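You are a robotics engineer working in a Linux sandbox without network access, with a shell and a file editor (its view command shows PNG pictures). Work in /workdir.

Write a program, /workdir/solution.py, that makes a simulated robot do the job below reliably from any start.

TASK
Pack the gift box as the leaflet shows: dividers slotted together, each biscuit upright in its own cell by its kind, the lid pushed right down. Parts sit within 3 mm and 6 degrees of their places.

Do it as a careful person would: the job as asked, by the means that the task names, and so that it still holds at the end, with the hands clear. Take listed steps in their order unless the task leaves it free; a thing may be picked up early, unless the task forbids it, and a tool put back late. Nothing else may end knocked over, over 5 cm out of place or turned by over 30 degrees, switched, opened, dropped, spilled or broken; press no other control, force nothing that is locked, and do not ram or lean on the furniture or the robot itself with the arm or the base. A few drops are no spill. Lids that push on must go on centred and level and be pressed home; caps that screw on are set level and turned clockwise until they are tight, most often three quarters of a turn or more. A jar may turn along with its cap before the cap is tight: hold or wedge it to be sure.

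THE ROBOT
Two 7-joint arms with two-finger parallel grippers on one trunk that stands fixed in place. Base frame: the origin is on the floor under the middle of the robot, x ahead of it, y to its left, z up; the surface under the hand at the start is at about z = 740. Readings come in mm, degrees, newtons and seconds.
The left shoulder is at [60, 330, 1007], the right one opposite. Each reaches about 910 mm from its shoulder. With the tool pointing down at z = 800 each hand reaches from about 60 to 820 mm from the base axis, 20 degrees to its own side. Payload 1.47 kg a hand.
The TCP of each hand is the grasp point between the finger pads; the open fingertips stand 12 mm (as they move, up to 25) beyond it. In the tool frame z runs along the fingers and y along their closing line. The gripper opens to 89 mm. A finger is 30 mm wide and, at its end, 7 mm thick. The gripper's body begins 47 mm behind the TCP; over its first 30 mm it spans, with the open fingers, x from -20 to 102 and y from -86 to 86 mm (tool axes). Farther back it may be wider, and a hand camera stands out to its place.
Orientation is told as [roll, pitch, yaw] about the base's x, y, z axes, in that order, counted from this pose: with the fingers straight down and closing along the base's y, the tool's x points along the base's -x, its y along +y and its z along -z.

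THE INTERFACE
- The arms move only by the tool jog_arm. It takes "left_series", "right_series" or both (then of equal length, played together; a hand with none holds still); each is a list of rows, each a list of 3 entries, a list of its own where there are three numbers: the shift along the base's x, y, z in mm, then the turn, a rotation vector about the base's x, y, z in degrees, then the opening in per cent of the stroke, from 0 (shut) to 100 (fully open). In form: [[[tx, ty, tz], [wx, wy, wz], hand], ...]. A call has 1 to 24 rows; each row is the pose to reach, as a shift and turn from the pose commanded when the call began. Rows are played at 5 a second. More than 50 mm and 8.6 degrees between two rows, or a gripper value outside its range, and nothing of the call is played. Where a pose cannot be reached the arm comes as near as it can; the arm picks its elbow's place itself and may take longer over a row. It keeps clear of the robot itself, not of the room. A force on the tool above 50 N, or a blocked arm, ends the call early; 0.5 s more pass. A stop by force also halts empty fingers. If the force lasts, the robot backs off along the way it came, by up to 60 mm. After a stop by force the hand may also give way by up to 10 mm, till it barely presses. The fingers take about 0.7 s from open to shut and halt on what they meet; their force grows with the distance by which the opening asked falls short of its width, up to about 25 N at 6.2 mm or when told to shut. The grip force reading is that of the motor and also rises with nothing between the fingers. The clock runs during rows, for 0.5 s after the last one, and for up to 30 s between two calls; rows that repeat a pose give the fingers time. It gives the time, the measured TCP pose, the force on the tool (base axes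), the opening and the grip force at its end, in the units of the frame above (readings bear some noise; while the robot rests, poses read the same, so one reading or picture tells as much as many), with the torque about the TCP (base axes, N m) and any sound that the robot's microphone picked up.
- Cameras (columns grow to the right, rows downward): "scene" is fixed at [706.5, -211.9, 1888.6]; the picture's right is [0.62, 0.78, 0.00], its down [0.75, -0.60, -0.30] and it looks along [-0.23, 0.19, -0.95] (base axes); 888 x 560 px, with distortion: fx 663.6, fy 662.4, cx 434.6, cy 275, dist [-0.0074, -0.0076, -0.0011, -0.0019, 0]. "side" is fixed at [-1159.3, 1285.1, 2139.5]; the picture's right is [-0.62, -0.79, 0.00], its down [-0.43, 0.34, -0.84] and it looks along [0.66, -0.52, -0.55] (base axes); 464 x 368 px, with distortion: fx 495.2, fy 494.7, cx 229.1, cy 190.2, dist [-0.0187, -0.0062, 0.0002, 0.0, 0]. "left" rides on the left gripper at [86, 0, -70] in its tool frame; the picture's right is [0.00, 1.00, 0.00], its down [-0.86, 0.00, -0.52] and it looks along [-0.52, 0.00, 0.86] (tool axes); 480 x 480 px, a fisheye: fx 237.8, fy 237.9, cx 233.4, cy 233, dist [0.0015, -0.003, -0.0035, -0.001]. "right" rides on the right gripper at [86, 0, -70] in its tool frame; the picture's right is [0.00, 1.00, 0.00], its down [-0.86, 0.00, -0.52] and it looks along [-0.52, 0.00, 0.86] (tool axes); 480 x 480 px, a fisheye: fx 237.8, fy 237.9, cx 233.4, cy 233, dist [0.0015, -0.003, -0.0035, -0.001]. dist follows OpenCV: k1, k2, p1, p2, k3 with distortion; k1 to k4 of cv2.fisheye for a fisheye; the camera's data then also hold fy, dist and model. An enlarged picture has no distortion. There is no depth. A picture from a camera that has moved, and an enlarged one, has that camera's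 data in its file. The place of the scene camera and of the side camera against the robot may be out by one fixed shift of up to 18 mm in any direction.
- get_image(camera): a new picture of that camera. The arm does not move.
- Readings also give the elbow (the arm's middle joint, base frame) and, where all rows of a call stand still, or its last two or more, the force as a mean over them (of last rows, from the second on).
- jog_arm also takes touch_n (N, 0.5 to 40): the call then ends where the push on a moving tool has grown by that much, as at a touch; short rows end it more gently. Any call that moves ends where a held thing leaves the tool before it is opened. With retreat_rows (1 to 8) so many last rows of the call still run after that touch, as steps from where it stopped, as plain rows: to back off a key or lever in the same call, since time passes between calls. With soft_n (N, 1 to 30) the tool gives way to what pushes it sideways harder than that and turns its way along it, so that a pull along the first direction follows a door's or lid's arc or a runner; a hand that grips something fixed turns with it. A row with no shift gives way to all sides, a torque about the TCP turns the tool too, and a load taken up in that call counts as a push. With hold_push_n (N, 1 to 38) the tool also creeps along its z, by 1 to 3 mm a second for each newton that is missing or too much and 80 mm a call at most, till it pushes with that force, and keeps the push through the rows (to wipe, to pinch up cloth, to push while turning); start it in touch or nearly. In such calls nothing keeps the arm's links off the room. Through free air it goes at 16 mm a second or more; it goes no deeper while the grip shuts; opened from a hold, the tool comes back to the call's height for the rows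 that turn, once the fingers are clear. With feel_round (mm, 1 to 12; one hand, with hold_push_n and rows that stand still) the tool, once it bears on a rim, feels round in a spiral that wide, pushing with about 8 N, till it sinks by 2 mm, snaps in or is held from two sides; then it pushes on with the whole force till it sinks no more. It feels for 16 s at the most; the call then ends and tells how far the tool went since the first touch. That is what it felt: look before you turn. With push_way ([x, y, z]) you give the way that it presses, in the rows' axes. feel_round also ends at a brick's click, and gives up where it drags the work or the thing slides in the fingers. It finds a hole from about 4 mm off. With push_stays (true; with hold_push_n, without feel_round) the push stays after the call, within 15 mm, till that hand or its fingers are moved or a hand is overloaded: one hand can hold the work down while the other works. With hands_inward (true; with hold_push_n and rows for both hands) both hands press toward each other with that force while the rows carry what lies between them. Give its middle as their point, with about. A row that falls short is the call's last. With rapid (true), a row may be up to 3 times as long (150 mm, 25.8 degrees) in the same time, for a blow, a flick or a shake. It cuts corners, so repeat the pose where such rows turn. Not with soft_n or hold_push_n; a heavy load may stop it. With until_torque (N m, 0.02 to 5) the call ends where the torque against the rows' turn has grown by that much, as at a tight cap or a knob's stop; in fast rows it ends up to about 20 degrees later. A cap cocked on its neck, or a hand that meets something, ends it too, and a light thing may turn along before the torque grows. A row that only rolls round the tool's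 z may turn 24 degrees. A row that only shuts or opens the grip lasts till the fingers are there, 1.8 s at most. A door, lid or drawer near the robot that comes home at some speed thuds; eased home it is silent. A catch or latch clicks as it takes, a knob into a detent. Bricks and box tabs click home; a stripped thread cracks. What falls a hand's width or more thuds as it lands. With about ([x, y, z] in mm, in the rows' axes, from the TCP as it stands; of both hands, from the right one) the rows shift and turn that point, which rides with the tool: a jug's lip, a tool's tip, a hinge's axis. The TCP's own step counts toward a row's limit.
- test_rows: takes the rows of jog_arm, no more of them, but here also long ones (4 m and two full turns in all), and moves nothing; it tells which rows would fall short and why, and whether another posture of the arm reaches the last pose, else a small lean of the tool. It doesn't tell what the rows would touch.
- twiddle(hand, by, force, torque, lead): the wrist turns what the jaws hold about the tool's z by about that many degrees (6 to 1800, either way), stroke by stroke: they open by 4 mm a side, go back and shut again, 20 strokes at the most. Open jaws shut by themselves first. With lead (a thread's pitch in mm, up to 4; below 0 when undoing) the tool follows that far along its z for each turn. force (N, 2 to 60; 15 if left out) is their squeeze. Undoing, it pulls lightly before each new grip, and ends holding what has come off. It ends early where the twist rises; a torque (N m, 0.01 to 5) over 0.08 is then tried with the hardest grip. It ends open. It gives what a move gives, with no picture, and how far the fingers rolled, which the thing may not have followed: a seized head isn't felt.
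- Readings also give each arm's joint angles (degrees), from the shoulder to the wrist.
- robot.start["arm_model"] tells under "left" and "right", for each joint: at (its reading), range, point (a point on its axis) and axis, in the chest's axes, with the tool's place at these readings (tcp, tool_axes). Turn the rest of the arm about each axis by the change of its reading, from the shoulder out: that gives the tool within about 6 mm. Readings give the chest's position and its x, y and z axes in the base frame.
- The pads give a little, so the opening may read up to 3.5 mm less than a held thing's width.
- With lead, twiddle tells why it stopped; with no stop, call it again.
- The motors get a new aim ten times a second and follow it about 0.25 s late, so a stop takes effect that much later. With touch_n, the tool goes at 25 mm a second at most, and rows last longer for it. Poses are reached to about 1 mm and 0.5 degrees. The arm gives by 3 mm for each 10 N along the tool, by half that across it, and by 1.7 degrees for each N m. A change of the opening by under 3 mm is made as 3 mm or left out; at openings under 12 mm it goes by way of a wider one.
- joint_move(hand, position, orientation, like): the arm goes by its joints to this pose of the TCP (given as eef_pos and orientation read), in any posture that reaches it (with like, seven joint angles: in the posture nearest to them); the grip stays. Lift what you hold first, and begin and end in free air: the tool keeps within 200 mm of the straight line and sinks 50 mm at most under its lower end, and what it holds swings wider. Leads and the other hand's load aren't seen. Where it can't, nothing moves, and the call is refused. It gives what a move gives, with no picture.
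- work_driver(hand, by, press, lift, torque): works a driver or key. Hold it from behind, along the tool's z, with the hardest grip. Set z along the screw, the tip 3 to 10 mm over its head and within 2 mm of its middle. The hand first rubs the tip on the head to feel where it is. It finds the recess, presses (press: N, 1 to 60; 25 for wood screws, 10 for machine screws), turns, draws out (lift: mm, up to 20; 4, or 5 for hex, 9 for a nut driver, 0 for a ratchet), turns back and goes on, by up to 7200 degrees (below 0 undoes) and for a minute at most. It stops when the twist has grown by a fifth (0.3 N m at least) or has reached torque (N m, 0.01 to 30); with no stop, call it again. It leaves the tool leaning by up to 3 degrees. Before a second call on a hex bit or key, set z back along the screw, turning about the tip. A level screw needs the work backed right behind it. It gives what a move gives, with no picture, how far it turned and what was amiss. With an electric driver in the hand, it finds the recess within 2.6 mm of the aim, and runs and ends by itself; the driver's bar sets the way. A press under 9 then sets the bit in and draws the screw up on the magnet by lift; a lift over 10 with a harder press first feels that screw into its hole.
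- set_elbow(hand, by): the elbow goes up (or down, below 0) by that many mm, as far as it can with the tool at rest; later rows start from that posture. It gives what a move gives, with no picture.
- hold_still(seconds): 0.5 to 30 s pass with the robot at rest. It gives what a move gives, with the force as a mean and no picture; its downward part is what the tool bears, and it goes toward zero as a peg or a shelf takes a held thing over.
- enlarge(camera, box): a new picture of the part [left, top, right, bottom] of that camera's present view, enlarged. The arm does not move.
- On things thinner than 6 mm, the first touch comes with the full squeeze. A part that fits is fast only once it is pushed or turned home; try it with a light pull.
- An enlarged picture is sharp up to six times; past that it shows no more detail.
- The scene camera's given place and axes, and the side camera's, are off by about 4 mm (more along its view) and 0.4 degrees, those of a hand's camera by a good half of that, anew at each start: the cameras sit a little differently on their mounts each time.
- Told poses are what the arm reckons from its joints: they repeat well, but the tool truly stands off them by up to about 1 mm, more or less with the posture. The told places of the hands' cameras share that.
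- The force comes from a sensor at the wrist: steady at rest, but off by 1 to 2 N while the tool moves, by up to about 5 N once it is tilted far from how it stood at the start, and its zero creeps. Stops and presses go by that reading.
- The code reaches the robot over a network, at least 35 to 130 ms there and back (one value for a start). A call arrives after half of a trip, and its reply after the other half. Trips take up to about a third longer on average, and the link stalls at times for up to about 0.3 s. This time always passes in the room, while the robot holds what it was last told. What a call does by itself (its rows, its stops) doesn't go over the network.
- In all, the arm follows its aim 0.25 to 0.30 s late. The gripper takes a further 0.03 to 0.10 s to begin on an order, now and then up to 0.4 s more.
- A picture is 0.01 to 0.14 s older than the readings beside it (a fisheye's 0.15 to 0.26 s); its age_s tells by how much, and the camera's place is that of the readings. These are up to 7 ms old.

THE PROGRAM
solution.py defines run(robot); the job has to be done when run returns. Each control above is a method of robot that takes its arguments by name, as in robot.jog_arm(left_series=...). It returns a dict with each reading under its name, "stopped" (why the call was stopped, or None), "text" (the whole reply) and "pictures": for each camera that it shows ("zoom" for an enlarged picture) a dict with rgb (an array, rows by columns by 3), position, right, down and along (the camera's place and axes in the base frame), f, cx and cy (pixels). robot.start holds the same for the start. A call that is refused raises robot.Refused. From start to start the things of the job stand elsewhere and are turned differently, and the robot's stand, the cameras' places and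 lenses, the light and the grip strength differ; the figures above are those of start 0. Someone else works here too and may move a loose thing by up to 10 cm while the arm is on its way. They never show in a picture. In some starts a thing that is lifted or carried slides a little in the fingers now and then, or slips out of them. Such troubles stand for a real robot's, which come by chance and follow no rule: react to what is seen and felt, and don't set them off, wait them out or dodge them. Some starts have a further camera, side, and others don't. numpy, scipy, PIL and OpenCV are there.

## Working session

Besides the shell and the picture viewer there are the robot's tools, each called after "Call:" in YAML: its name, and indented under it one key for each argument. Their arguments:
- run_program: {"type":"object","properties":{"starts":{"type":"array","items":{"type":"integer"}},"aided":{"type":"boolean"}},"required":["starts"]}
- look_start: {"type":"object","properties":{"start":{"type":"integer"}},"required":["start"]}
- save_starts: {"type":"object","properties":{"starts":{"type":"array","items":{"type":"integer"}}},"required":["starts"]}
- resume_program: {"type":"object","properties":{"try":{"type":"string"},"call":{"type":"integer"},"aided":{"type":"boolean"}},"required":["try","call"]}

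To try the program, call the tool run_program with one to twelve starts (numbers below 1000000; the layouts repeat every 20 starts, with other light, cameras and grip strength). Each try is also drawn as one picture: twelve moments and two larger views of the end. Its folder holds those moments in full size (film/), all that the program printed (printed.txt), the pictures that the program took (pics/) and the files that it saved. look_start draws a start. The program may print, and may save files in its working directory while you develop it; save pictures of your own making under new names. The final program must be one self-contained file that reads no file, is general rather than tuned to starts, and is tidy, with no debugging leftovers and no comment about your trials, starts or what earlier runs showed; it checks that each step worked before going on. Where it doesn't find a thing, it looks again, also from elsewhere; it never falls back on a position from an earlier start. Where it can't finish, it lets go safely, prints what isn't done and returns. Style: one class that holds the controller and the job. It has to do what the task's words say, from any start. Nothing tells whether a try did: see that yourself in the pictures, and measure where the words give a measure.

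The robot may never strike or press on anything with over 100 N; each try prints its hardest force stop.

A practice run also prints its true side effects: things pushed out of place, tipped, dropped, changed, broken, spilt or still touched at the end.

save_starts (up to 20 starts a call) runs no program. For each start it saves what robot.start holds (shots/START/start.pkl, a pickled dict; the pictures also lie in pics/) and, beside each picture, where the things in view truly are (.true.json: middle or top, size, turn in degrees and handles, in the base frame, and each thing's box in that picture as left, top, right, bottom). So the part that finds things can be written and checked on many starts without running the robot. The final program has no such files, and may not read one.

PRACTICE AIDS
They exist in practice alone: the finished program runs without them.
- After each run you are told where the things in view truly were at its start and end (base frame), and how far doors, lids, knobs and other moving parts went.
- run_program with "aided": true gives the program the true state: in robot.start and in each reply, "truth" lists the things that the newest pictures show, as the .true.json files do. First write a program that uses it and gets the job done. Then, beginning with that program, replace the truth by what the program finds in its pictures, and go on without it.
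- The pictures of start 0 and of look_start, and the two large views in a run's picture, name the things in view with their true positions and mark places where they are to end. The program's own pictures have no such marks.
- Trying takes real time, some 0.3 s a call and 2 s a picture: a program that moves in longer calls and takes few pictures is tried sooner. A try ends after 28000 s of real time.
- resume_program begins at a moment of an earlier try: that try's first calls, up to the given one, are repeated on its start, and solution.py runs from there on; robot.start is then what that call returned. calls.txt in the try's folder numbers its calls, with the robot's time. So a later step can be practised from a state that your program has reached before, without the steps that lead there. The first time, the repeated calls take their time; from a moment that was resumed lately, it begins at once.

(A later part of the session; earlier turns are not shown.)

View /workdir/v/m.png

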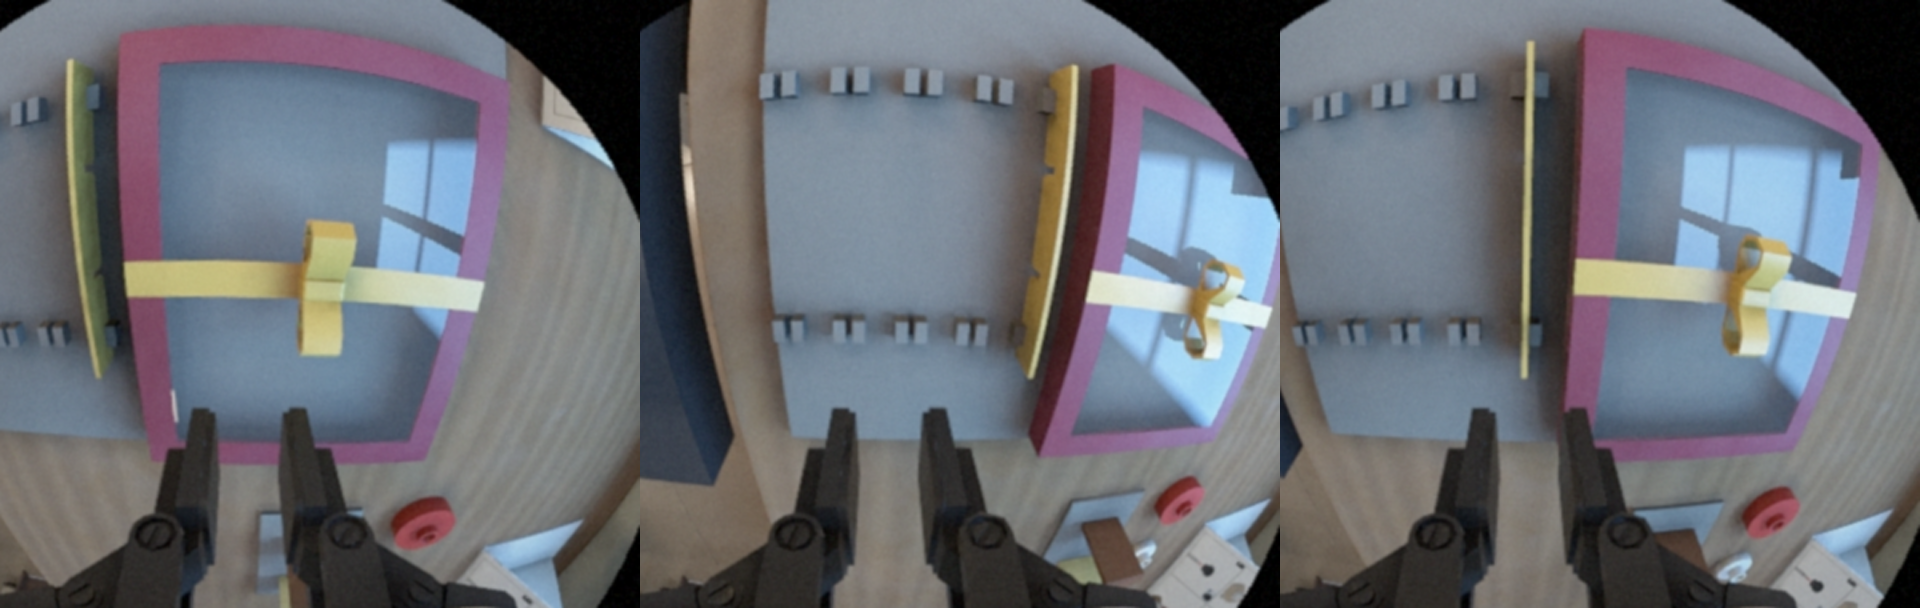

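```bash
cd /workdir && wc -l src/* && cat src/g_packer.py
```

```text
  195 src/a_geometry.py
   73 src/b_pictures.py
  211 src/c_shapes.py
  130 src/d_biscuits.py
  115 src/e_dividers.py
  746 src/g_packer.py
 1470 total


# ---------------------------------------------------------------- the job

CARRY = 842.0  # the TCP's height at which a held part clears all that lies about
HIGH = 1060.0  # the TCP's height for looking round, above the leaflet
SEATED = FLOOR + BISCUIT_HALF_HEIGHT  # the height of a packed biscuit's middle
MEETING = (400, 0, 980)  # where a part goes from one hand to the other
STATIONS = {'left': [(470, 240, 90), (620, 330, 60), (340, 380, 110), (500, 60, 90), (680, 160, 60)],
            'right': [(420, -270, -90), (540, -330, -90), (480, 20, -90), (330, -380, -110), (330, -120, -60)]}

# Grips: the tool's pose in the frame of the part that it holds.
DIVIDER_GRIP = pose((0, 0, 17), TOOL_DOWN)
EDGES_GRIP = twist(about_x=90) @ pose((0, 0, 16), TOOL_DOWN)
LID_GRIP = pose((0, 0, 51), TOOL_DOWN)
BISCUIT_GRIP = pose((0, 0, 21), TOOL_DOWN)
CUP_GRIP = twist(about_x=180) @ pose((0, 0, 21), TOOL_DOWN)
FLANK_GRIP = twist(about_y=-90) @ pose((0, 0, 17), TOOL_DOWN)


class Packer:
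    """Drives the two arms through the job."""

    def __init__(self, robot):
        self.robot = robot
        self.now = robot.start
        self.opening = {hand: STROKE for hand in SIDE}
        self.mount = {hand: np.eye(4) for hand in SIDE}
        self.source = None  # the tool's pose when it took up the present part
        self.box = None
        self.leaflet = np.zeros((0, 3))
        self.slots = []  # the dividers that are in, in the box's frame
        self.vacated = []  # the places from which biscuits were taken
        self.misses = []  # the places where a part could not be measured or taken
        self.empty = [(kind, cell) for kind, cells in CELLS.items() for cell in cells]
        self.to_do = ['dividers', 'biscuits', 'lid']

    def pack(self):
        try:
            self.get_ready()
            for step in (self.pack_dividers, self.pack_biscuits, self.pack_lid):
                step()
                self.to_do.pop(0)
        except Exception as trouble:
            print(f'Not done: {", ".join(self.to_do)} ({trouble}).')
        for hand in SIDE:
            with suppress(self.robot.Refused):
                self.put_back(hand)
                self.park(hand)

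    # ------------------------------------------------------------ moving

    def tool(self, hand):
        turn = Rotation.from_euler('xyz', self.now[hand + '_orientation'], degrees=True)
        return pose(self.now[hand + '_eef_pos'], turn.as_matrix() @ TOOL_DOWN)

    def width(self, hand):
        return self.now[hand + '_grip_width']

    def holds(self, hand, force=2):
        return self.width(hand) > self.opening[hand] + 1.2 and self.now[hand + '_gripper_force'] > force

    def play(self, hand, poses, **options):
        """Runs the tool through these poses; False if it was stopped or fell short."""
        start = self.tool(hand)
        for first in range(0, len(poses), 24):
            batch = poses[first:first + 24]
            rows = [[(goal[:3, 3] - start[:3, 3]).tolist(), turn_between(start, goal).tolist(),
                     100 * self.opening[hand] / STROKE] for goal in batch]
            self.now = self.robot.jog_arm(**{hand + '_series': rows}, **options)
            start = batch[-1]
            if self.now['stopped'] or not near(self.tool(hand), start, 6, 3):
                return False
        return True

    def way(self, hand, goal, step=45):
        return sweep(hand, self.tool(hand), goal, self.now[hand + '_joint angles'][6], step)

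    def move(self, hand, goal, step=45, **options):
        return self.play(hand, self.way(hand, goal, step) + [goal], **options)

    def feel(self, hand, goal, force=4):
        """Moves slowly; False if it touched something on the way."""
        return self.move(hand, goal, 4, touch_n=force)

    def close_in(self, hand, goal):
        """Goes to a grip along the tool's axis, feeling the last of the way."""
        return self.move(hand, goal @ twist(z=-22)) and self.feel(hand, goal)

    def grip(self, hand, opening):
        self.opening[hand] = min(opening, STROKE)
        self.play(hand, [self.tool(hand)])

    def pinch(self, hand, width):
        """Closes by small steps on a frail thing of about this width, till it is held with 5 to 15 N."""
        for opening in width + np.array([3, -2, -5, -8, -11, -14]):
            self.grip(hand, opening)
            if self.holds(hand, 5):
                return True
        return False

    def clamp(self, hand, least, most):
        """Shuts the fingers on a firm thing; if its width isn't between these, they open again."""
        opening = self.opening[hand]
        self.grip(hand, 0)
        if self.holds(hand) and least < self.width(hand) < most:
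            return True
        self.grip(hand, opening)
        return False

    def rise(self, hand, height=CARRY):
        below = height - self.tool(hand)[2, 3]
        return below < 3 or self.move(hand, raised(self.tool(hand), below), 25)

    def travel(self, hand, goal):
        """Goes to a pose over the things on the table and round the leaflet. False if it can't, or its load fell."""
        loaded, other = self.holds(hand), self.tool(OTHER[hand])
        if other[1, 3] * SIDE[hand] > -330 or other[2, 3] < 980:
            self.park(OTHER[hand])
        for _ in range(3):
            arrived = (self.rise(hand, min(CARRY, goal[2, 3]))
                       and all(self.move(hand, stop) for stop in self.stops(hand, goal)))
            if loaded and not self.holds(hand):
                return False
            if arrived:
                return True
            self.rise(hand, 930)
            self.lift_elbow(hand, self.tool(hand))
        return False

    def stops(self, hand, goal):
        gaps = [clearance(stop, 60, self.leaflet) for stop in [self.tool(hand)] + self.way(hand, goal, 25)]
        if min(gaps) >= min(25, gaps[0] - 1, gaps[-1] - 1):
            return [goal]
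        front = self.leaflet[:, 0].min() - 110
        return [level(min(front - stop[0, 3], 0), 0, 0) @ stop for stop in (self.tool(hand), goal)] + [goal]

    def park(self, hand):
        self.rise(hand)
        for stop in self.stops(hand, downward(360, 400 * SIDE[hand], 1020, 90 * SIDE[hand])):
            self.move(hand, stop)

    def lift_elbow(self, hand, goal):
        """Goes to a pose by the joints, into the posture with the elbow up. False if it can't."""
        like = [-SIDE[hand] * azimuth(hand, goal[:3, 3]), -10, 0, 125, 0, 70, wrist_angle(hand, goal)]
        turn = Rotation.from_matrix(goal[:3, :3] @ TOOL_DOWN).as_euler('xyz', degrees=True)
        try:
            self.now = self.robot.joint_move(hand=hand, position=goal[:3, 3].tolist(), orientation=turn.tolist(),
                                             like=[float(angle) for angle in like])
        except self.robot.Refused:
            return False
        return True

    def effort(self, hand, tool):
        """What it costs the arm to take a pose: near its limits a lot, else the turn of its wrist."""
        wrist = wrist_angle(hand, tool)
        return (10 * max(abs(wrist) - 155, 0) + abs(wrist - self.now[hand + '_joint angles'][6]) / 60
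                + overreach(hand, raised(tool, max(CARRY - tool[2, 3], 0))) + cramp(hand, tool) / 3)

    def awkwardness(self, hand, tool, opening, obstacles=()):
        """What speaks against a pose: the arm's effort, and how near the hand comes to things."""
        return (self.effort(hand, tool) - min(clearance(tool, opening, np.vstack([self.leaflet, *obstacles])), 14)
                - min(clearance(tool, opening, self.leaflet), 40) / 5)

    def easiest(self, hand, poses, opening, obstacles=()):
        return min(poses, key=lambda tool: self.awkwardness(hand, tool, opening, obstacles))

    def either_way(self, hand, frame, grip):
        """A part's frame, or that turned by half a turn, whichever the hand can better hold it in."""
        return self.easiest(hand, [frame @ level(0, 0, 0, turn) @ grip for turn in (0, 180)], 30) @ inverse(grip)

    def lift(self, hand, part, height=CARRY):
        """Lifts a gripped part; returns its frame in the tool's, or None if it stayed behind or fell."""
        self.source = self.tool(hand)
        held = inverse(self.source) @ part
        held[1, 3] = 0
        return held if self.rise(hand, height) and self.holds(hand) else None

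    def put_back(self, hand, place=None):
        """Sets down what the hand holds at this place or else where it came from, or as near there as it gets."""
        if self.holds(hand):
            goal = self.source if place is None else pose(place + 25 * UP, self.source[:3, :3])
            self.travel(hand, raised(goal, 50))
        if self.holds(hand):
            self.feel(hand, raised(self.tool(hand), TABLE - self.tool(hand)[2, 3]))
            self.grip(hand, self.width(hand) + 12)
            self.rise(hand)

    def meet(self, giver, held, grips, opening):
        """Holds a part out, and brings the other hand before it for one of these grips; returns that grip."""
        taker, side = OTHER[giver], SIDE[giver]
        lean = angle_between(UP, (held @ grips[0])[:3, 2]) / 2
        wanted = twist(about_x=side * lean)[:3, :3] @ -UP
        offers = [level(*MEETING) @ twist(about_x=-side * lean) @ downward(0, 0, 0, yaw) @ level(*-held[:3, 3])
                  for yaw in (0, 90, 180, 270)]

        def cost(choice):
            offer, grip = choice
            take = offer @ held @ grip
            return (10 * angle_between(take[:3, 2], wanted) + abs(wrist_angle(giver, offer)) + abs(wrist_angle(taker, take))
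                    + 3 * abs(grip[0, 3]) - 40 * min(clearance(take, opening, hand_points(offer, self.width(giver))), 15))

        offer, grip = min(product(offers, grips), key=cost)
        self.opening[taker] = opening
        stops = [downward(*offer[:3, 3], tool_yaw(tool)) for tool in (self.tool(giver), offer)]
        if not (all(self.travel(giver, stop) for stop in stops) and self.move(giver, offer)):
            return None
        before = offer @ held @ grip @ twist(z=-45)
        ready = self.move(taker, before @ twist(z=-90)) and self.move(taker, before)
        return grip if ready and self.holds(giver) else None

    def pass_over(self, giver, part, gripped):
        """Ends a meeting: the giver lets go if the other hand has the part. Returns its frame in that tool's."""
        taker = OTHER[giver]
        held = inverse(self.tool(taker)) @ part
        held[1, 3] = 0
        leaver = giver if gripped else taker
        self.grip(leaver, self.width(leaver) + 16)
        self.move(leaver, self.tool(leaver) @ twist(z=-120), 25)
        self.park(leaver)
        return held if self.holds(taker) else None

    # ------------------------------------------------------------ looking

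    def look(self, hand):
        picture = self.robot.get_image(camera=hand)['pictures'][hand]
        return make_view(picture, self.tool(hand), self.width(hand), self.mount[hand])

    def look_from(self, hand, goal):
        """A view from this pose, or from as near it as the arm's reach and the leaflet allow."""
        for _ in range(15):
            outward = unit((goal[:3, 3] - SHOULDER[hand]) * (1, 1, 0)) * 10
            if cramp(hand, goal):
                goal = level(*outward) @ goal
            elif overreach(hand, goal) or clearance(goal, 60, self.leaflet) < 20:
                goal = level(*-outward) @ goal
        self.travel(hand, goal)
        return self.look(hand)

    def look_down(self, hand, x, y, yaw):
        """A view from high above a place. The elbow wanders as the arm works; here it is put up again."""
        goal = downward(x, y, HIGH, yaw) @ twist(-CAMERA_OFFSET)
        view = self.look_from(hand, goal)
        if abs(self.now[hand + '_joint angles'][2]) > 20:
            self.lift_elbow(hand, view.tool)
        return view

    def find(self, name, first, seek):
        """Looks over the table till seek gives a part; the longer it takes, the more doubtful a one will do.

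        Returns the hand to take it with, and the part."""
        found = []
        stations = [(hand, station) for hand in (first, OTHER[first]) for station in STATIONS[hand]]
        for count, (hand, station) in enumerate(stations):
            for part in seek(self.look_down(hand, *station)):
                part.doubt += self.missed(part.place) / 2
                found.append(part)
            best = min(found, key=lambda part: part.doubt, default=None)
            if best is not None and best.doubt < 0.4 + 0.4 * count:
                return first if best.place[1] * SIDE[first] > -120 else OTHER[first], best
        raise RuntimeError(f'{name} is not to be seen')

    def missed(self, place):
        return sum(apart(place, miss) < 18 for miss in self.misses)

    def lies_free(self, view, place):
        """Whether a place is on the table, and neither in the box nor on the leaflet."""
        return place[0] > 170 and not within(self.box, BOX, place) and not covers(self.leaflet, view.eye, place)

    def look_over(self, hand, place, height):
        """A view from nearly straight above a place in the box."""
        poses = [downward(*place[:2], height, heading(self.box) + turn) @ twist(-55) for turn in (0, 90, 180, 270)]
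        return self.look_from(hand, self.easiest(hand, poses, 50))

    def get_ready(self):
        for hand in ('right', 'left'):
            for x, y, z, yaw in ((400, 350, 1020, 90), (450, 330, 1060, 60), (400, 400, 1060, 130)):
                if self.lift_elbow(hand, downward(x, y * SIDE[hand], z, yaw * SIDE[hand])):
                    break
        views = [self.look_down('left', 500, 230, 90), self.look_down('right', 500, 40, -90)]
        self.find_box('right', views[-1])
        leaflet = seek_leaflet(views, self.box)
        if leaflet is not None:
            self.leaflet = leaflet
        for hand in ('left', 'right'):
            self.calibrate(hand)

    def find_box(self, hand, view=None, load=None):
        """Finds the box in this view or else from other places; load is the frame of a lid in the hand."""
        places = [(480, 40), (480, 170 * SIDE[hand]), (480, -130 * SIDE[hand]), (350, 40), (600, 40)]
        for view in chain([view] if view else [], (self.look_down(hand, *place, 90 * SIDE[hand]) for place in places)):
            if load is not None:
                hide_lid(view, view.tool @ load)
            box = seek_frame(view, lid=False)
            if box is not None:
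                turn = heading(box) if self.box is None else heading(self.box) + wrap(heading(box) - heading(self.box), 180)
                self.box = level(box[0, 3], box[1, 3], TABLE, turn)
                return
        raise RuntimeError('the box is not to be seen')

    def see_box(self, hand, view):
        """Measures the box anew. False if it has been moved, and had to be found again."""
< truncated lines 311-480 >
...ot self.holds(hand) or (self.tool(hand) @ held @ foot)[2, 3] > FLOOR + 9:
            return False
        self.feel(hand, raised(self.tool(hand), -3), 5)
        return True

    def check_divider(self, hand, length, slot):
        """Makes sure by oblique views that a divider is down in its slot, and presses it down if it isn't."""
        over = raised(self.box @ slot @ DIVIDER_GRIP, 65)
        for aside in (80, -80, 60, -60):
            view = self.look_from(hand, over @ twist(-30, aside))
            self.see_box(hand, view)
            goal = self.box @ slot
            frame = fit_shape([view], plate(length), goal, (0, 2, 0, 0, 0, 1), (5, 3))
            ends = np.outer((-0.5, 0.5), X * length)
            if frame is not None and np.abs(apply(inverse(goal) @ frame, ends)[:, 1]).max() < 2.5:
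                return True
            if aside == -80:
                self.grip(hand, 0)
                for x in (0, length / 2 - 25, 25 - length / 2):
                    top = goal @ downward(x, 0, DIVIDER_HEIGHT / 2 + fingertip(0), 0)
                    if self.travel(hand, raised(top, 45)):
                        self.feel(hand, raised(top, -4), 8)
        return False

    # ------------------------------------------------------------ biscuits

    def pack_biscuits(self):
        before = self.view_box('left')
        for _ in range(26):
            kind, cell = self.empty[0]
            hand, rough = self.find_biscuit(kind)
            hand, held = self.fetch_biscuit(hand, kind, rough)
            if held is None:
                self.misses.append(rough.place)
            else:
                self.place_biscuit(hand, cell, held)
            for arm in SIDE:
                self.put_back(arm)
            view = self.view_box('left')
            filled = [(kind, cell) for sort, cell in self.empty
                      if sort == kind and seated_biscuit([view], kind, self.middle(cell)) is not None]
            if filled:
                self.empty.remove(filled[0])
                self.misses.clear()
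                before = view
            else:
                self.clear_box('left', before)
            if not self.empty:
                return self.centre_biscuits('left')
        raise RuntimeError(f'{len(self.empty)} cells are still empty')

    def middle(self, cell):
        return apply(self.box, (*cell, SEATED - TABLE))

    def find_biscuit(self, kind):
        """A loose biscuit of this kind or else one that hides its kind."""
        def seek(view):
            patches = [(sort, place) for sort, place in seek_biscuits(view) if self.lies_free(view, place)]
            for sort, place in sorted(patches, key=lambda patch: (patch[0] is None, apart(patch[1], view.eye))):
                biscuit = size_up_biscuit([view], sort, place) if sort in (kind, None) else None
                if biscuit is not None:
                    ray = biscuit.place - view.eye
                    biscuit.place = view.eye + ray * (TRAY + 14 - view.eye[2]) / ray[2]
                    biscuit.doubt = 0.6 * (sort is None) + ramp(biscuit.score, 0.55, 0.25)
                    biscuit.others = [other for _, other in patches if apart(other, place) > 30]
                    yield biscuit
                    if biscuit.doubt < 0.3:
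                        return

        return self.find(f'a {kind} biscuit', 'left', seek)

    def fetch_biscuit(self, hand, kind, rough):
        """Takes a biscuit by its top. Returns the hand that has it, and its frame in that tool's or None."""
        biscuit = self.measure_biscuit(hand, rough)
        if biscuit is None:
            return hand, None
        grip = self.best_grip(hand, biscuit)
        tight = clearance(grip, 50, self.obstacles(biscuit)) < 0 or cramp(hand, grip) > 20
        if self.vacated and (tight or self.missed(rough.place) % 4 == 3):
            self.shift_biscuit(hand, biscuit)
            return hand, None
        held = self.take_biscuit(hand, biscuit, grip, 58 if clearance(grip, 58, self.obstacles(biscuit)) > 1 else 50)
        if held is None or biscuit.axis[2] > 0.7:
            return hand, held
        return OTHER[hand], self.turn_biscuit(hand, held, kind)

    def obstacles(self, biscuit):
        """Points on what stands round a biscuit: the box's walls, the table and other biscuits."""
        table = [(*biscuit.place[:2] + way * radius, TABLE - 2) for way in AROUND[::2] for radius in (25, 50, 75)]
        return np.vstack([rim_points(self.box, BOX - wall, (15, 30, BOX[2])) for wall in (0, WALL)] + [table]
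                         + [other + np.pad(AROUND[::2] * 20, ((0, 0), (0, 1))) for other in biscuit.others])

    def best_grip(self, hand, biscuit):
        """The tool's pose for taking a biscuit; where the arm's reach asks for it, the tool leans."""
        frame = standing_on(biscuit.place, biscuit.axis)
        if abs(biscuit.axis[2]) <= 0.7:
            flank = min((frame @ level(0, 0, 0, yaw) for yaw in range(0, 360, 2)), key=lambda frame: frame[2, 0])
            back = np.clip(angle_between(biscuit.axis, UP) - 90, -15, 35)
            return flank @ twist(about_y=back) @ FLANK_GRIP
        grip, obstacles = BISCUIT_GRIP if biscuit.axis[2] > 0 else CUP_GRIP, [self.obstacles(biscuit)]
        for lean in (0, 15, 30, 45):
            grips = [frame @ level(0, 0, 0, yaw) @ twist(about_y=way) @ grip
                     for yaw in range(0, 360, 10) for way in {lean, -lean}]
            best = self.easiest(hand, grips, 58, obstacles)
            if not overreach(hand, raised(best, 70)) and not cramp(hand, best @ twist(z=-45)):
                break
        return best

    def measure_biscuit(self, hand, rough):
        """Looks at a biscuit from close by and from three sides; returns its pose, or None."""
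        self.opening[hand] = 58
        over = raised(self.best_grip(hand, SimpleNamespace(place=rough.place, axis=UP, others=rough.others)), 50)
        views = [self.look_from(hand, over @ twist(*aside)) for aside in ((0, 90, -10), (0, -90, -10), (0, 0, 0))]
        biscuit = size_up_biscuit(views, rough.kind, rough.place)
        if biscuit is not None:
            biscuit.others = rough.others
        return biscuit

    def take_biscuit(self, hand, biscuit, grip, opening):
        """Takes a biscuit with this grip; returns its frame in the tool's, or None."""
        self.opening[hand] = opening
        if not (self.travel(hand, grip @ twist(z=-45)) and self.close_in(hand, grip) and self.pinch(hand, 40)):
            self.grip(hand, opening)
            return None
        across = self.tool(hand)[:3, 1]
        axis = unit(biscuit.axis - across * (across @ biscuit.axis))
        held = self.lift(hand, pose(biscuit.place, np.column_stack([np.cross(across, axis), across, axis])))
        if held is not None and not within(self.box, BOX, biscuit.place):
            self.vacated.append(biscuit.place)
        return held

    def shift_biscuit(self, hand, biscuit):
        """Takes a biscuit out of a tight spot, any way that the fingers fit, and sets it down where there is room."""
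        tips = max(biscuit.place[2] - 5, FLOOR + DIVIDER_HEIGHT + 1.5 if within(self.box, BOX, biscuit.place) else 0)
        shifts = [downward(*biscuit.place[:2], tips + fingertip(48), heading(self.box) + yaw) @ twist(x, y)
                  for yaw in range(0, 360, 30) for x in (0, -6, 6) for y in (0, -2, 2, -4, 4, -6, 6)]
        obstacles = self.obstacles(biscuit)
        grip = min(shifts, key=lambda tool: self.effort(hand, tool) / 10 + apart(tool[:3, 3], biscuit.place) / 3
                   - min(clearance(tool, 48, obstacles), 2.5))
        room = max(self.vacated, key=lambda place: min([apart(place, other) for other in biscuit.others] + [70])
                   + 2 * min(place[2], TRAY + 15) - 70 * within(self.box, BOX, place, 60))
        if self.take_biscuit(hand, biscuit, grip, 48) is not None:
            self.put_back(hand, room)

    def clear_box(self, hand, before):
        """Takes out a biscuit that has fallen into the box since an earlier view of it."""
        for _ in range(6):
            view = self.look_from(hand, self.box @ inverse(before.box) @ before.tool)
            if self.see_box(hand, view):
                place = seek_change(before, view)
                biscuit = place is not None and self.measure_biscuit(hand, SimpleNamespace(kind=None, place=place, others=[]))
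                if not biscuit:
                    return
                self.shift_biscuit(hand, biscuit)
        raise RuntimeError('a biscuit has fallen into the box and does not come out')

    def turn_biscuit(self, giver, held, kind):
        """The other hand takes over a biscuit by its top, if it is of this kind; returns its frame in that tool's."""
        taker = OTHER[giver]
        grip = self.meet(giver, held, [level(0, 0, 0, yaw) @ BISCUIT_GRIP for yaw in (90, 270)], 58)
        part, gripped = self.tool(giver) @ held, False
        if grip is not None:
            view = self.look(taker)
            fits = [fit_biscuit([view], sort, part[:3, 3], part[:3, 2], np.diag([2, 2, 0]) @ part[:3, :3].T, 0)
                    for sort in CELLS]
            seen = max(fits, key=lambda biscuit: biscuit.score)
            if seen.score > 0.3 and seen.kind == kind:
                part[:3, 3] = seen.place
                gripped = self.close_in(taker, part @ grip) and self.pinch(taker, 40)
        return self.pass_over(giver, part, gripped)

    def place_biscuit(self, hand, cell, held):
        """Lowers a biscuit into a cell, as far as the fingers can go, and lets it go."""
        at_end, at_side = abs(cell[0]) > 60, abs(cell[1]) > 30
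        turns = (0, 90, 180, 270) if at_end == at_side else (0, 180) if at_end else (90, 270)
        tips = apply(inverse(held), [(x, 0, fingertip(self.width(hand))) for x in (15, -15)])[:, 2].min()
        height = (RIM if at_end and at_side else FLOOR + DIVIDER_HEIGHT) + 1.5 - tips
        for _ in range(3):
            goal = self.easiest(hand, [self.box @ level(*cell, height - TABLE, turn) @ inverse(held) for turn in turns], 50)
            turned = inverse(self.box) @ goal
            if not self.travel(hand, raised(goal, SEATED + 55 - height)):
                return
            view = self.look(hand)
            cv2.fillConvexPoly(view.free, cv2.convexHull(np.int32(project(view, apply(view.tool @ held, SKIN * 1.15)))), 0)
            if self.see_box(hand, view):
                goal = self.box @ turned
                if self.holds(hand) and self.move(hand, raised(goal, SEATED + 46 - height)) and self.feel(hand, goal):
                    self.grip(hand, 47)
                self.rise(hand)
                return

    def centre_biscuits(self, hand):
        """Measures the biscuits row by row, and draws each that is off to the middle of its cell."""
        self.opening[hand] = 0
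        for x in (-76.5, -25.5, 25.5, 76.5):
            row = [(kind, cell) for kind in CELLS for cell in CELLS[kind] if cell[0] == x]
            for limit in (1.3, 1.5, 1.7, 1.9, 2.1):
                views = [self.view_box(hand, (x, y), 870) for y in (35, -35)]
                align(views[0], self.box)
                places = [(seated_biscuit(views, kind, self.middle(cell)), self.middle(cell)) for kind, cell in row]
                off = [(place, middle) for place, middle in places if place is None or apart(place, middle) > limit]
                for place, middle in off:
                    self.drag_biscuit(hand, middle if place is None else place, middle)
                if not off:
                    break
            else:
                print('Not done: a biscuit may be off the middle of its cell.')

    def drag_biscuit(self, hand, place, goal):
        """Rests the shut fingertips lightly on a biscuit's top and slides it to the goal."""
        top = downward(*place[:2], SEATED + BISCUIT_HALF_HEIGHT + fingertip(0), tool_yaw(self.tool(hand)))
        if self.travel(hand, raised(top, 25)) and self.feel(hand, raised(top, 2.5), 3):
            self.play(hand, [self.tool(hand)] * 4, hold_push_n=3)
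            start = self.tool(hand)
            self.play(hand, [level(*(goal - place) * share) @ start for share in (0.25, 0.5, 0.75, 1, 1)], hold_push_n=3)
        self.move(hand, raised(self.tool(hand), 25), 6)

    # ------------------------------------------------------------ lid

    def pack_lid(self):
        self.opening['right'] = 40
        self.view_box('right')
        for _ in range(7):
            hand, lid = self.find('the lid', 'right', self.seek_lid)
            held = self.take_lid(hand, lid.frame)
            if held is not None and self.put_lid_on(hand, held):
                return
            self.put_back(hand)
        raise RuntimeError('the lid does not go on')

    @staticmethod
    def seek_lid(view):
        for base in (TRAY, RIM - 15, RIM):
            frame = seek_frame(view, True, base)
            if frame is not None:
                return [SimpleNamespace(frame=frame, place=frame[:3, 3], doubt=0)]
        return []

    def take_lid(self, hand, rough):
        """Takes the lid by its bow; returns its frame in the tool's, or None."""
        self.opening[hand] = 40
        lid = self.measure_lid(hand, self.either_way(hand, rough, LID_GRIP))
        if lid is None or not (self.close_in(hand, lid @ LID_GRIP) and self.clamp(hand, 12, 24)):
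            return None
        return self.lift(hand, lid, max(CARRY + 15, self.tool(hand)[2, 3] + 35))

    def measure_lid(self, hand, lid):
        views = [self.look_from(hand, lid @ LID_GRIP @ twist(x, 0, z)) for x, z in ((-60, -110), (0, -45))]
        return fit_shape(views, LID_SHAPE, lid, (10, 10, 5, 2, 2, 5))

    def put_lid_on(self, hand, held):
        """Sets the lid on the box and presses it home. False if it fell, or doesn't sit afterwards."""
        for _ in range(4):
            goal = self.either_way(hand, self.box @ level(0, 0, BOX[2] + 2.5 - LID[2]), inverse(held))
            if not self.travel(hand, raised(goal, 45) @ inverse(held)):
                return False
            view = self.look(hand)
            lid = fit_shape([view], LID_SHAPE, view.tool @ held, (3, 1, 3, 0.3, 2, 1))
            if lid is not None:
                held = inverse(view.tool) @ lid
            self.move(hand, raised(goal, 28) @ inverse(held), 20)
            touched = not self.feel(hand, raised(goal, -9) @ inverse(held), 5)
            if not self.holds(hand):
                return False
            if touched and (self.tool(hand) @ held)[2, 3] < goal[2, 3] + 6:
                self.feel(hand, raised(self.tool(hand), -8), 12)
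                self.grip(hand, 40)
                lid = self.measure_lid(hand, goal)
                return lid is not None and near(lid, goal, 5, 2) and lid[2, 3] < goal[2, 3] + 2.5
            self.find_box(hand, load=held)
        return False


def run(robot):
    Packer(robot).pack()
```

```bash
cd /workdir && sed -n 305,485p src/g_packer.py
```

```text
            self.find_box(hand, view)
            return False
        stayed = apart(box[:3, 3], self.box[:3, 3]) < 5
        self.box = view.box = box
        return stayed

    def view_box(self, hand, spot=(0, 0), height=930):
        """A view from above a spot of the box, with the box measured in it."""
        for _ in range(4):
            view = self.look_over(hand, apply(self.box, (*spot, 0)), height)
            if self.see_box(hand, view):
                return view
        raise RuntimeError('the box cannot be measured')

    def calibrate(self, hand):
        """Measures how the camera sits on the hand, by spinning it over the box at two heights."""
        for _ in range(4):
            x, y = self.box[:2, 3]
            views = [self.look_from(hand, downward(x, y, height, azimuth(hand, (x, y)) + 180 + SIDE[hand] * wrist))
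                     for wrist, height in ((-135, 960), (-45, 865), (45, 960), (135, 865))]
            mount, box, share = fit_mount(views, self.box)
            if share > 0.6:
                self.mount[hand], self.box = mount, box
                return
            self.find_box(hand)
        raise RuntimeError(f'the {hand} camera cannot be measured')

    # ------------------------------------------------------------ dividers

    def pack_dividers(self):
        for length, x, y, turn in DIVIDERS:
            slot = level(x, y, FLOOR - TABLE + DIVIDER_HEIGHT / 2, turn)
            for attempt in range(10):
                stray = self.stray_divider('right', length) if attempt else None
                hand, strip = ('right', stray) if stray else self.find_divider(length)
                hand, held = self.fetch_divider(hand, length, strip)
                if held is not None and self.insert_divider(hand, length, held, slot):
                    break
                self.misses.append(strip.place)
                for arm in SIDE:
                    self.put_back(arm)
            else:
                raise RuntimeError('a divider does not go in')
            self.slots.append(slot)
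            self.misses.clear()

    def find_divider(self, length):
        """A loose divider of this length; standing ones come first, which leaves room round a fallen one."""
        def seek(view):
            lid = seek_frame(view, True, TRAY)
            for strip in seek_dividers(view, length):
                ribbon = lid is not None and lies_along(strip.frame, lid @ level(0, 0, 0, 90), 14)
                strip.doubt = 1.5 * ramp(strip.score, 0.9, 0.55) + 0.5 * strip.breadth ** 2 + 2 * ribbon
                if self.lies_free(view, strip.place):
                    yield strip

        return self.find('a divider', 'right', seek)

    def stray_divider(self, hand, length):
        """A divider that has fallen into the box or onto it, or None."""
        self.opening[hand] = 20
        for strip in seek_dividers(self.view_box(hand), length, RIM - 10):
            over = within(self.box, BOX, apply(strip.frame, np.outer((-0.5, 0, 0.5), X * length))).any()
            packed = strip.breadth < 0.7 and any(lies_along(strip.frame, self.box @ slot, 14) for slot in self.slots)
            if over and not packed and strip.score > 0.7 and self.missed(strip.place) < 4:
                return strip
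        return None

    def fetch_divider(self, hand, length, strip):
        """Takes a divider by its top edge. Returns the hand that has it, and its frame in that tool's or None."""
        self.opening[hand] = 20
        rough = self.either_way(hand, strip.frame, DIVIDER_GRIP)
        views = [self.look_from(hand, rough @ DIVIDER_GRIP @ twist(-60, aside, -85)) for aside in (75, -75, 0)]
        frame = size_up_divider(views, length, rough)
        if frame is None:
            return hand, None
        if angle_between(frame[:3, 2], UP) < 25:
            return hand, self.take_divider(hand, views, frame, self.missed(strip.place) // 2)
        held = self.scoop_divider(hand, views, length, frame, self.missed(strip.place))
        if held is not None and held[2, 2] < -0.5:
            hand, held = OTHER[hand], self.turn_divider(hand, length, held, EDGES_GRIP, DIVIDER_HEIGHT)
        if held is not None:
            hand, held = OTHER[hand], self.turn_divider(hand, length, held, DIVIDER_GRIP, DIVIDER_THICKNESS)
        return hand, held

    def reach_divider(self, hand, views, grips, width, skip):
        """Goes to the best of these grips that the fingers get down to; skip passes over so many. False if to none."""
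        opening, walls = self.opening[hand], [rim_points(self.box, BOX, (10, 25, BOX[2]))]
        costs = [4 * rank + self.awkwardness(hand, grip, opening, walls) + 250 * crowding(views, grip, width, opening)
                 for rank, grip in enumerate(grips)]
        for index in np.roll(np.argsort(costs), -skip):
            if self.travel(hand, grips[index] @ twist(z=-45)) and not self.close_in(hand, grips[index]):
                self.move(hand, self.tool(hand) @ twist(z=-0.7))
            if near(self.tool(hand), grips[index], 7 if width > 8 else 11, 3):
                return True
        return False

    def take_divider(self, hand, views, frame, skip):
        """Takes a standing divider by its faces, if possible in the middle."""
        grips = [self.either_way(hand, frame @ level(x, 0, 0), DIVIDER_GRIP) @ DIVIDER_GRIP for x in (0, 51, -51)]
        if not (self.reach_divider(hand, views, grips, DIVIDER_THICKNESS, skip) and self.clamp(hand, 1, 3.7)):
            return None
        return self.lift(hand, pose(frame[:3, 3], self.tool(hand)[:3, :3] @ TOOL_DOWN))

    def scoop_divider(self, hand, views, length, frame, skip):
        """Takes a fallen divider by its edges, off its middle. One that leans may stand up between the fingers."""
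        across = unit(np.cross(UP, frame[:3, 0]))
        bed = pose(frame[:3, 3], np.column_stack([frame[:3, 0], across, np.cross(frame[:3, 0], across)]))
        _, wide, low = np.abs(bed[:3, :3].T @ frame[:3, :3]) @ (0, DIVIDER_THICKNESS, DIVIDER_HEIGHT)
        self.opening[hand] = wide + 8
        grip = downward(0, 0, fingertip(wide + 8) - low / 2 - 3, 0)
        grips = [self.either_way(hand, bed @ level(side * x, 0, 0), grip) @ grip
                 for x in (length / 2 - 22, 32, length / 2 - 6) for side in (1, -1)]
        if not (self.reach_divider(hand, views, grips, wide, skip) and self.clamp(hand, 1, 27)):
            return None
        if self.width(hand) < 3.7 and abs(frame[2, 2]) > 0.2:
            frame = bed @ twist(0, 0, (DIVIDER_HEIGHT - low) / 2, 0 if frame[2, 2] > 0 else 180)
        elif self.width(hand) < 15:
            self.grip(hand, self.width(hand) + 8)
            return None
        return self.lift(hand, frame)

    def turn_divider(self, giver, length, held, grip, width):
        """The other hand takes over a divider with this grip, of this width; returns its frame in that tool's, or None."""
        taker = OTHER[giver]
        grips = [level(x, 0, 0) @ grip @ twist(about_z=turn) for x in (0, 51, -51) for turn in (0, 180)]
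        grip = self.meet(giver, held, grips, width + 17)
        part, gripped = self.tool(giver) @ held, False
        if grip is not None:
            views = []
            for aside in (55, -55, 0):
                self.move(taker, part @ grip @ twist(-40, aside, -85))
                views.append(self.look(taker))
            seen = settle_divider(views, length, fit_divider(views, length, part)[0])
            if seen is not None and near(seen, part, 20, 40):
                part = seen
                gripped = (self.move(taker, part @ grip @ twist(z=-45)) and self.close_in(taker, part @ grip)
                           and self.clamp(taker, 0.6 * width, width + 1.5))
        return self.pass_over(giver, part, gripped)

    def insert_divider(self, hand, length, held, slot):
        """Puts a held divider into its slot in the box and makes sure that it is there. False if it isn't."""
        for _ in range(4):
            goal = self.either_way(hand, self.box @ slot, inverse(held))
            turned = inverse(self.box) @ goal
            if not self.travel(hand, raised(goal, BOX[2] + 16) @ inverse(held)):
                break
            view = self.look(hand)
            if not self.see_box(hand, view):
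                continue
            frame = fit_shape([view], plate(length), view.tool @ held, (3, 0.5, 0, 0, 0, 0.3))
            if frame is not None:
                held = inverse(view.tool) @ frame
            if self.holds(hand) and self.lower_divider(hand, length, held, self.box @ turned):
                self.grip(hand, 16)
                return self.check_divider(hand, length, turned)
            if not self.holds(hand):
                break
        return False

    def lower_divider(self, hand, length, held, goal):
        """Dips one end under the rim first, sets it near the wall and then brings the rest down level."""
        rim, dip, foot = RIM - FLOOR, np.degrees(12 / length), level(0, 0, -DIVIDER_HEIGHT / 2)
        stages = [(-2, rim + 14, dip), (-2, rim + 10, dip), (-2, rim + 6, dip), (-2, rim + 2.5, dip), (0.5, rim + 2, dip),
                  (0.5, rim - 1, dip * 2 / 3), (0.5, rim - 4, dip / 3), (0.5, rim - 7, 0)]
        stages += [(0, height, 0) for height in np.arange(rim - 11, -7, -3.5)]
        self.play(hand, [goal @ foot @ twist(x, 0, z, 0, pitch) @ inverse(held @ foot) for x, z, pitch in stages], touch_n=5)
        if not self.holds(hand) or (self.tool(hand) @ held @ foot)[2, 3] > FLOOR + 9:
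            return False
        self.feel(hand, raised(self.tool(hand), -3), 5)
        return True

    def check_divider(self, hand, length, slot):
        """Makes sure by oblique views that a divider is down in its slot, and presses it down if it isn't."""
        over = raised(self.box @ slot @ DIVIDER_GRIP, 65)
        for aside in (80, -80, 60, -60):
            view = self.look_from(hand, over @ twist(-30, aside))
            self.see_box(hand, view)
            goal = self.box @ slot
            frame = fit_shape([view], plate(length), goal, (0, 2, 0, 0, 0, 1), (5, 3))
            ends = np.outer((-0.5, 0.5), X * length)
```

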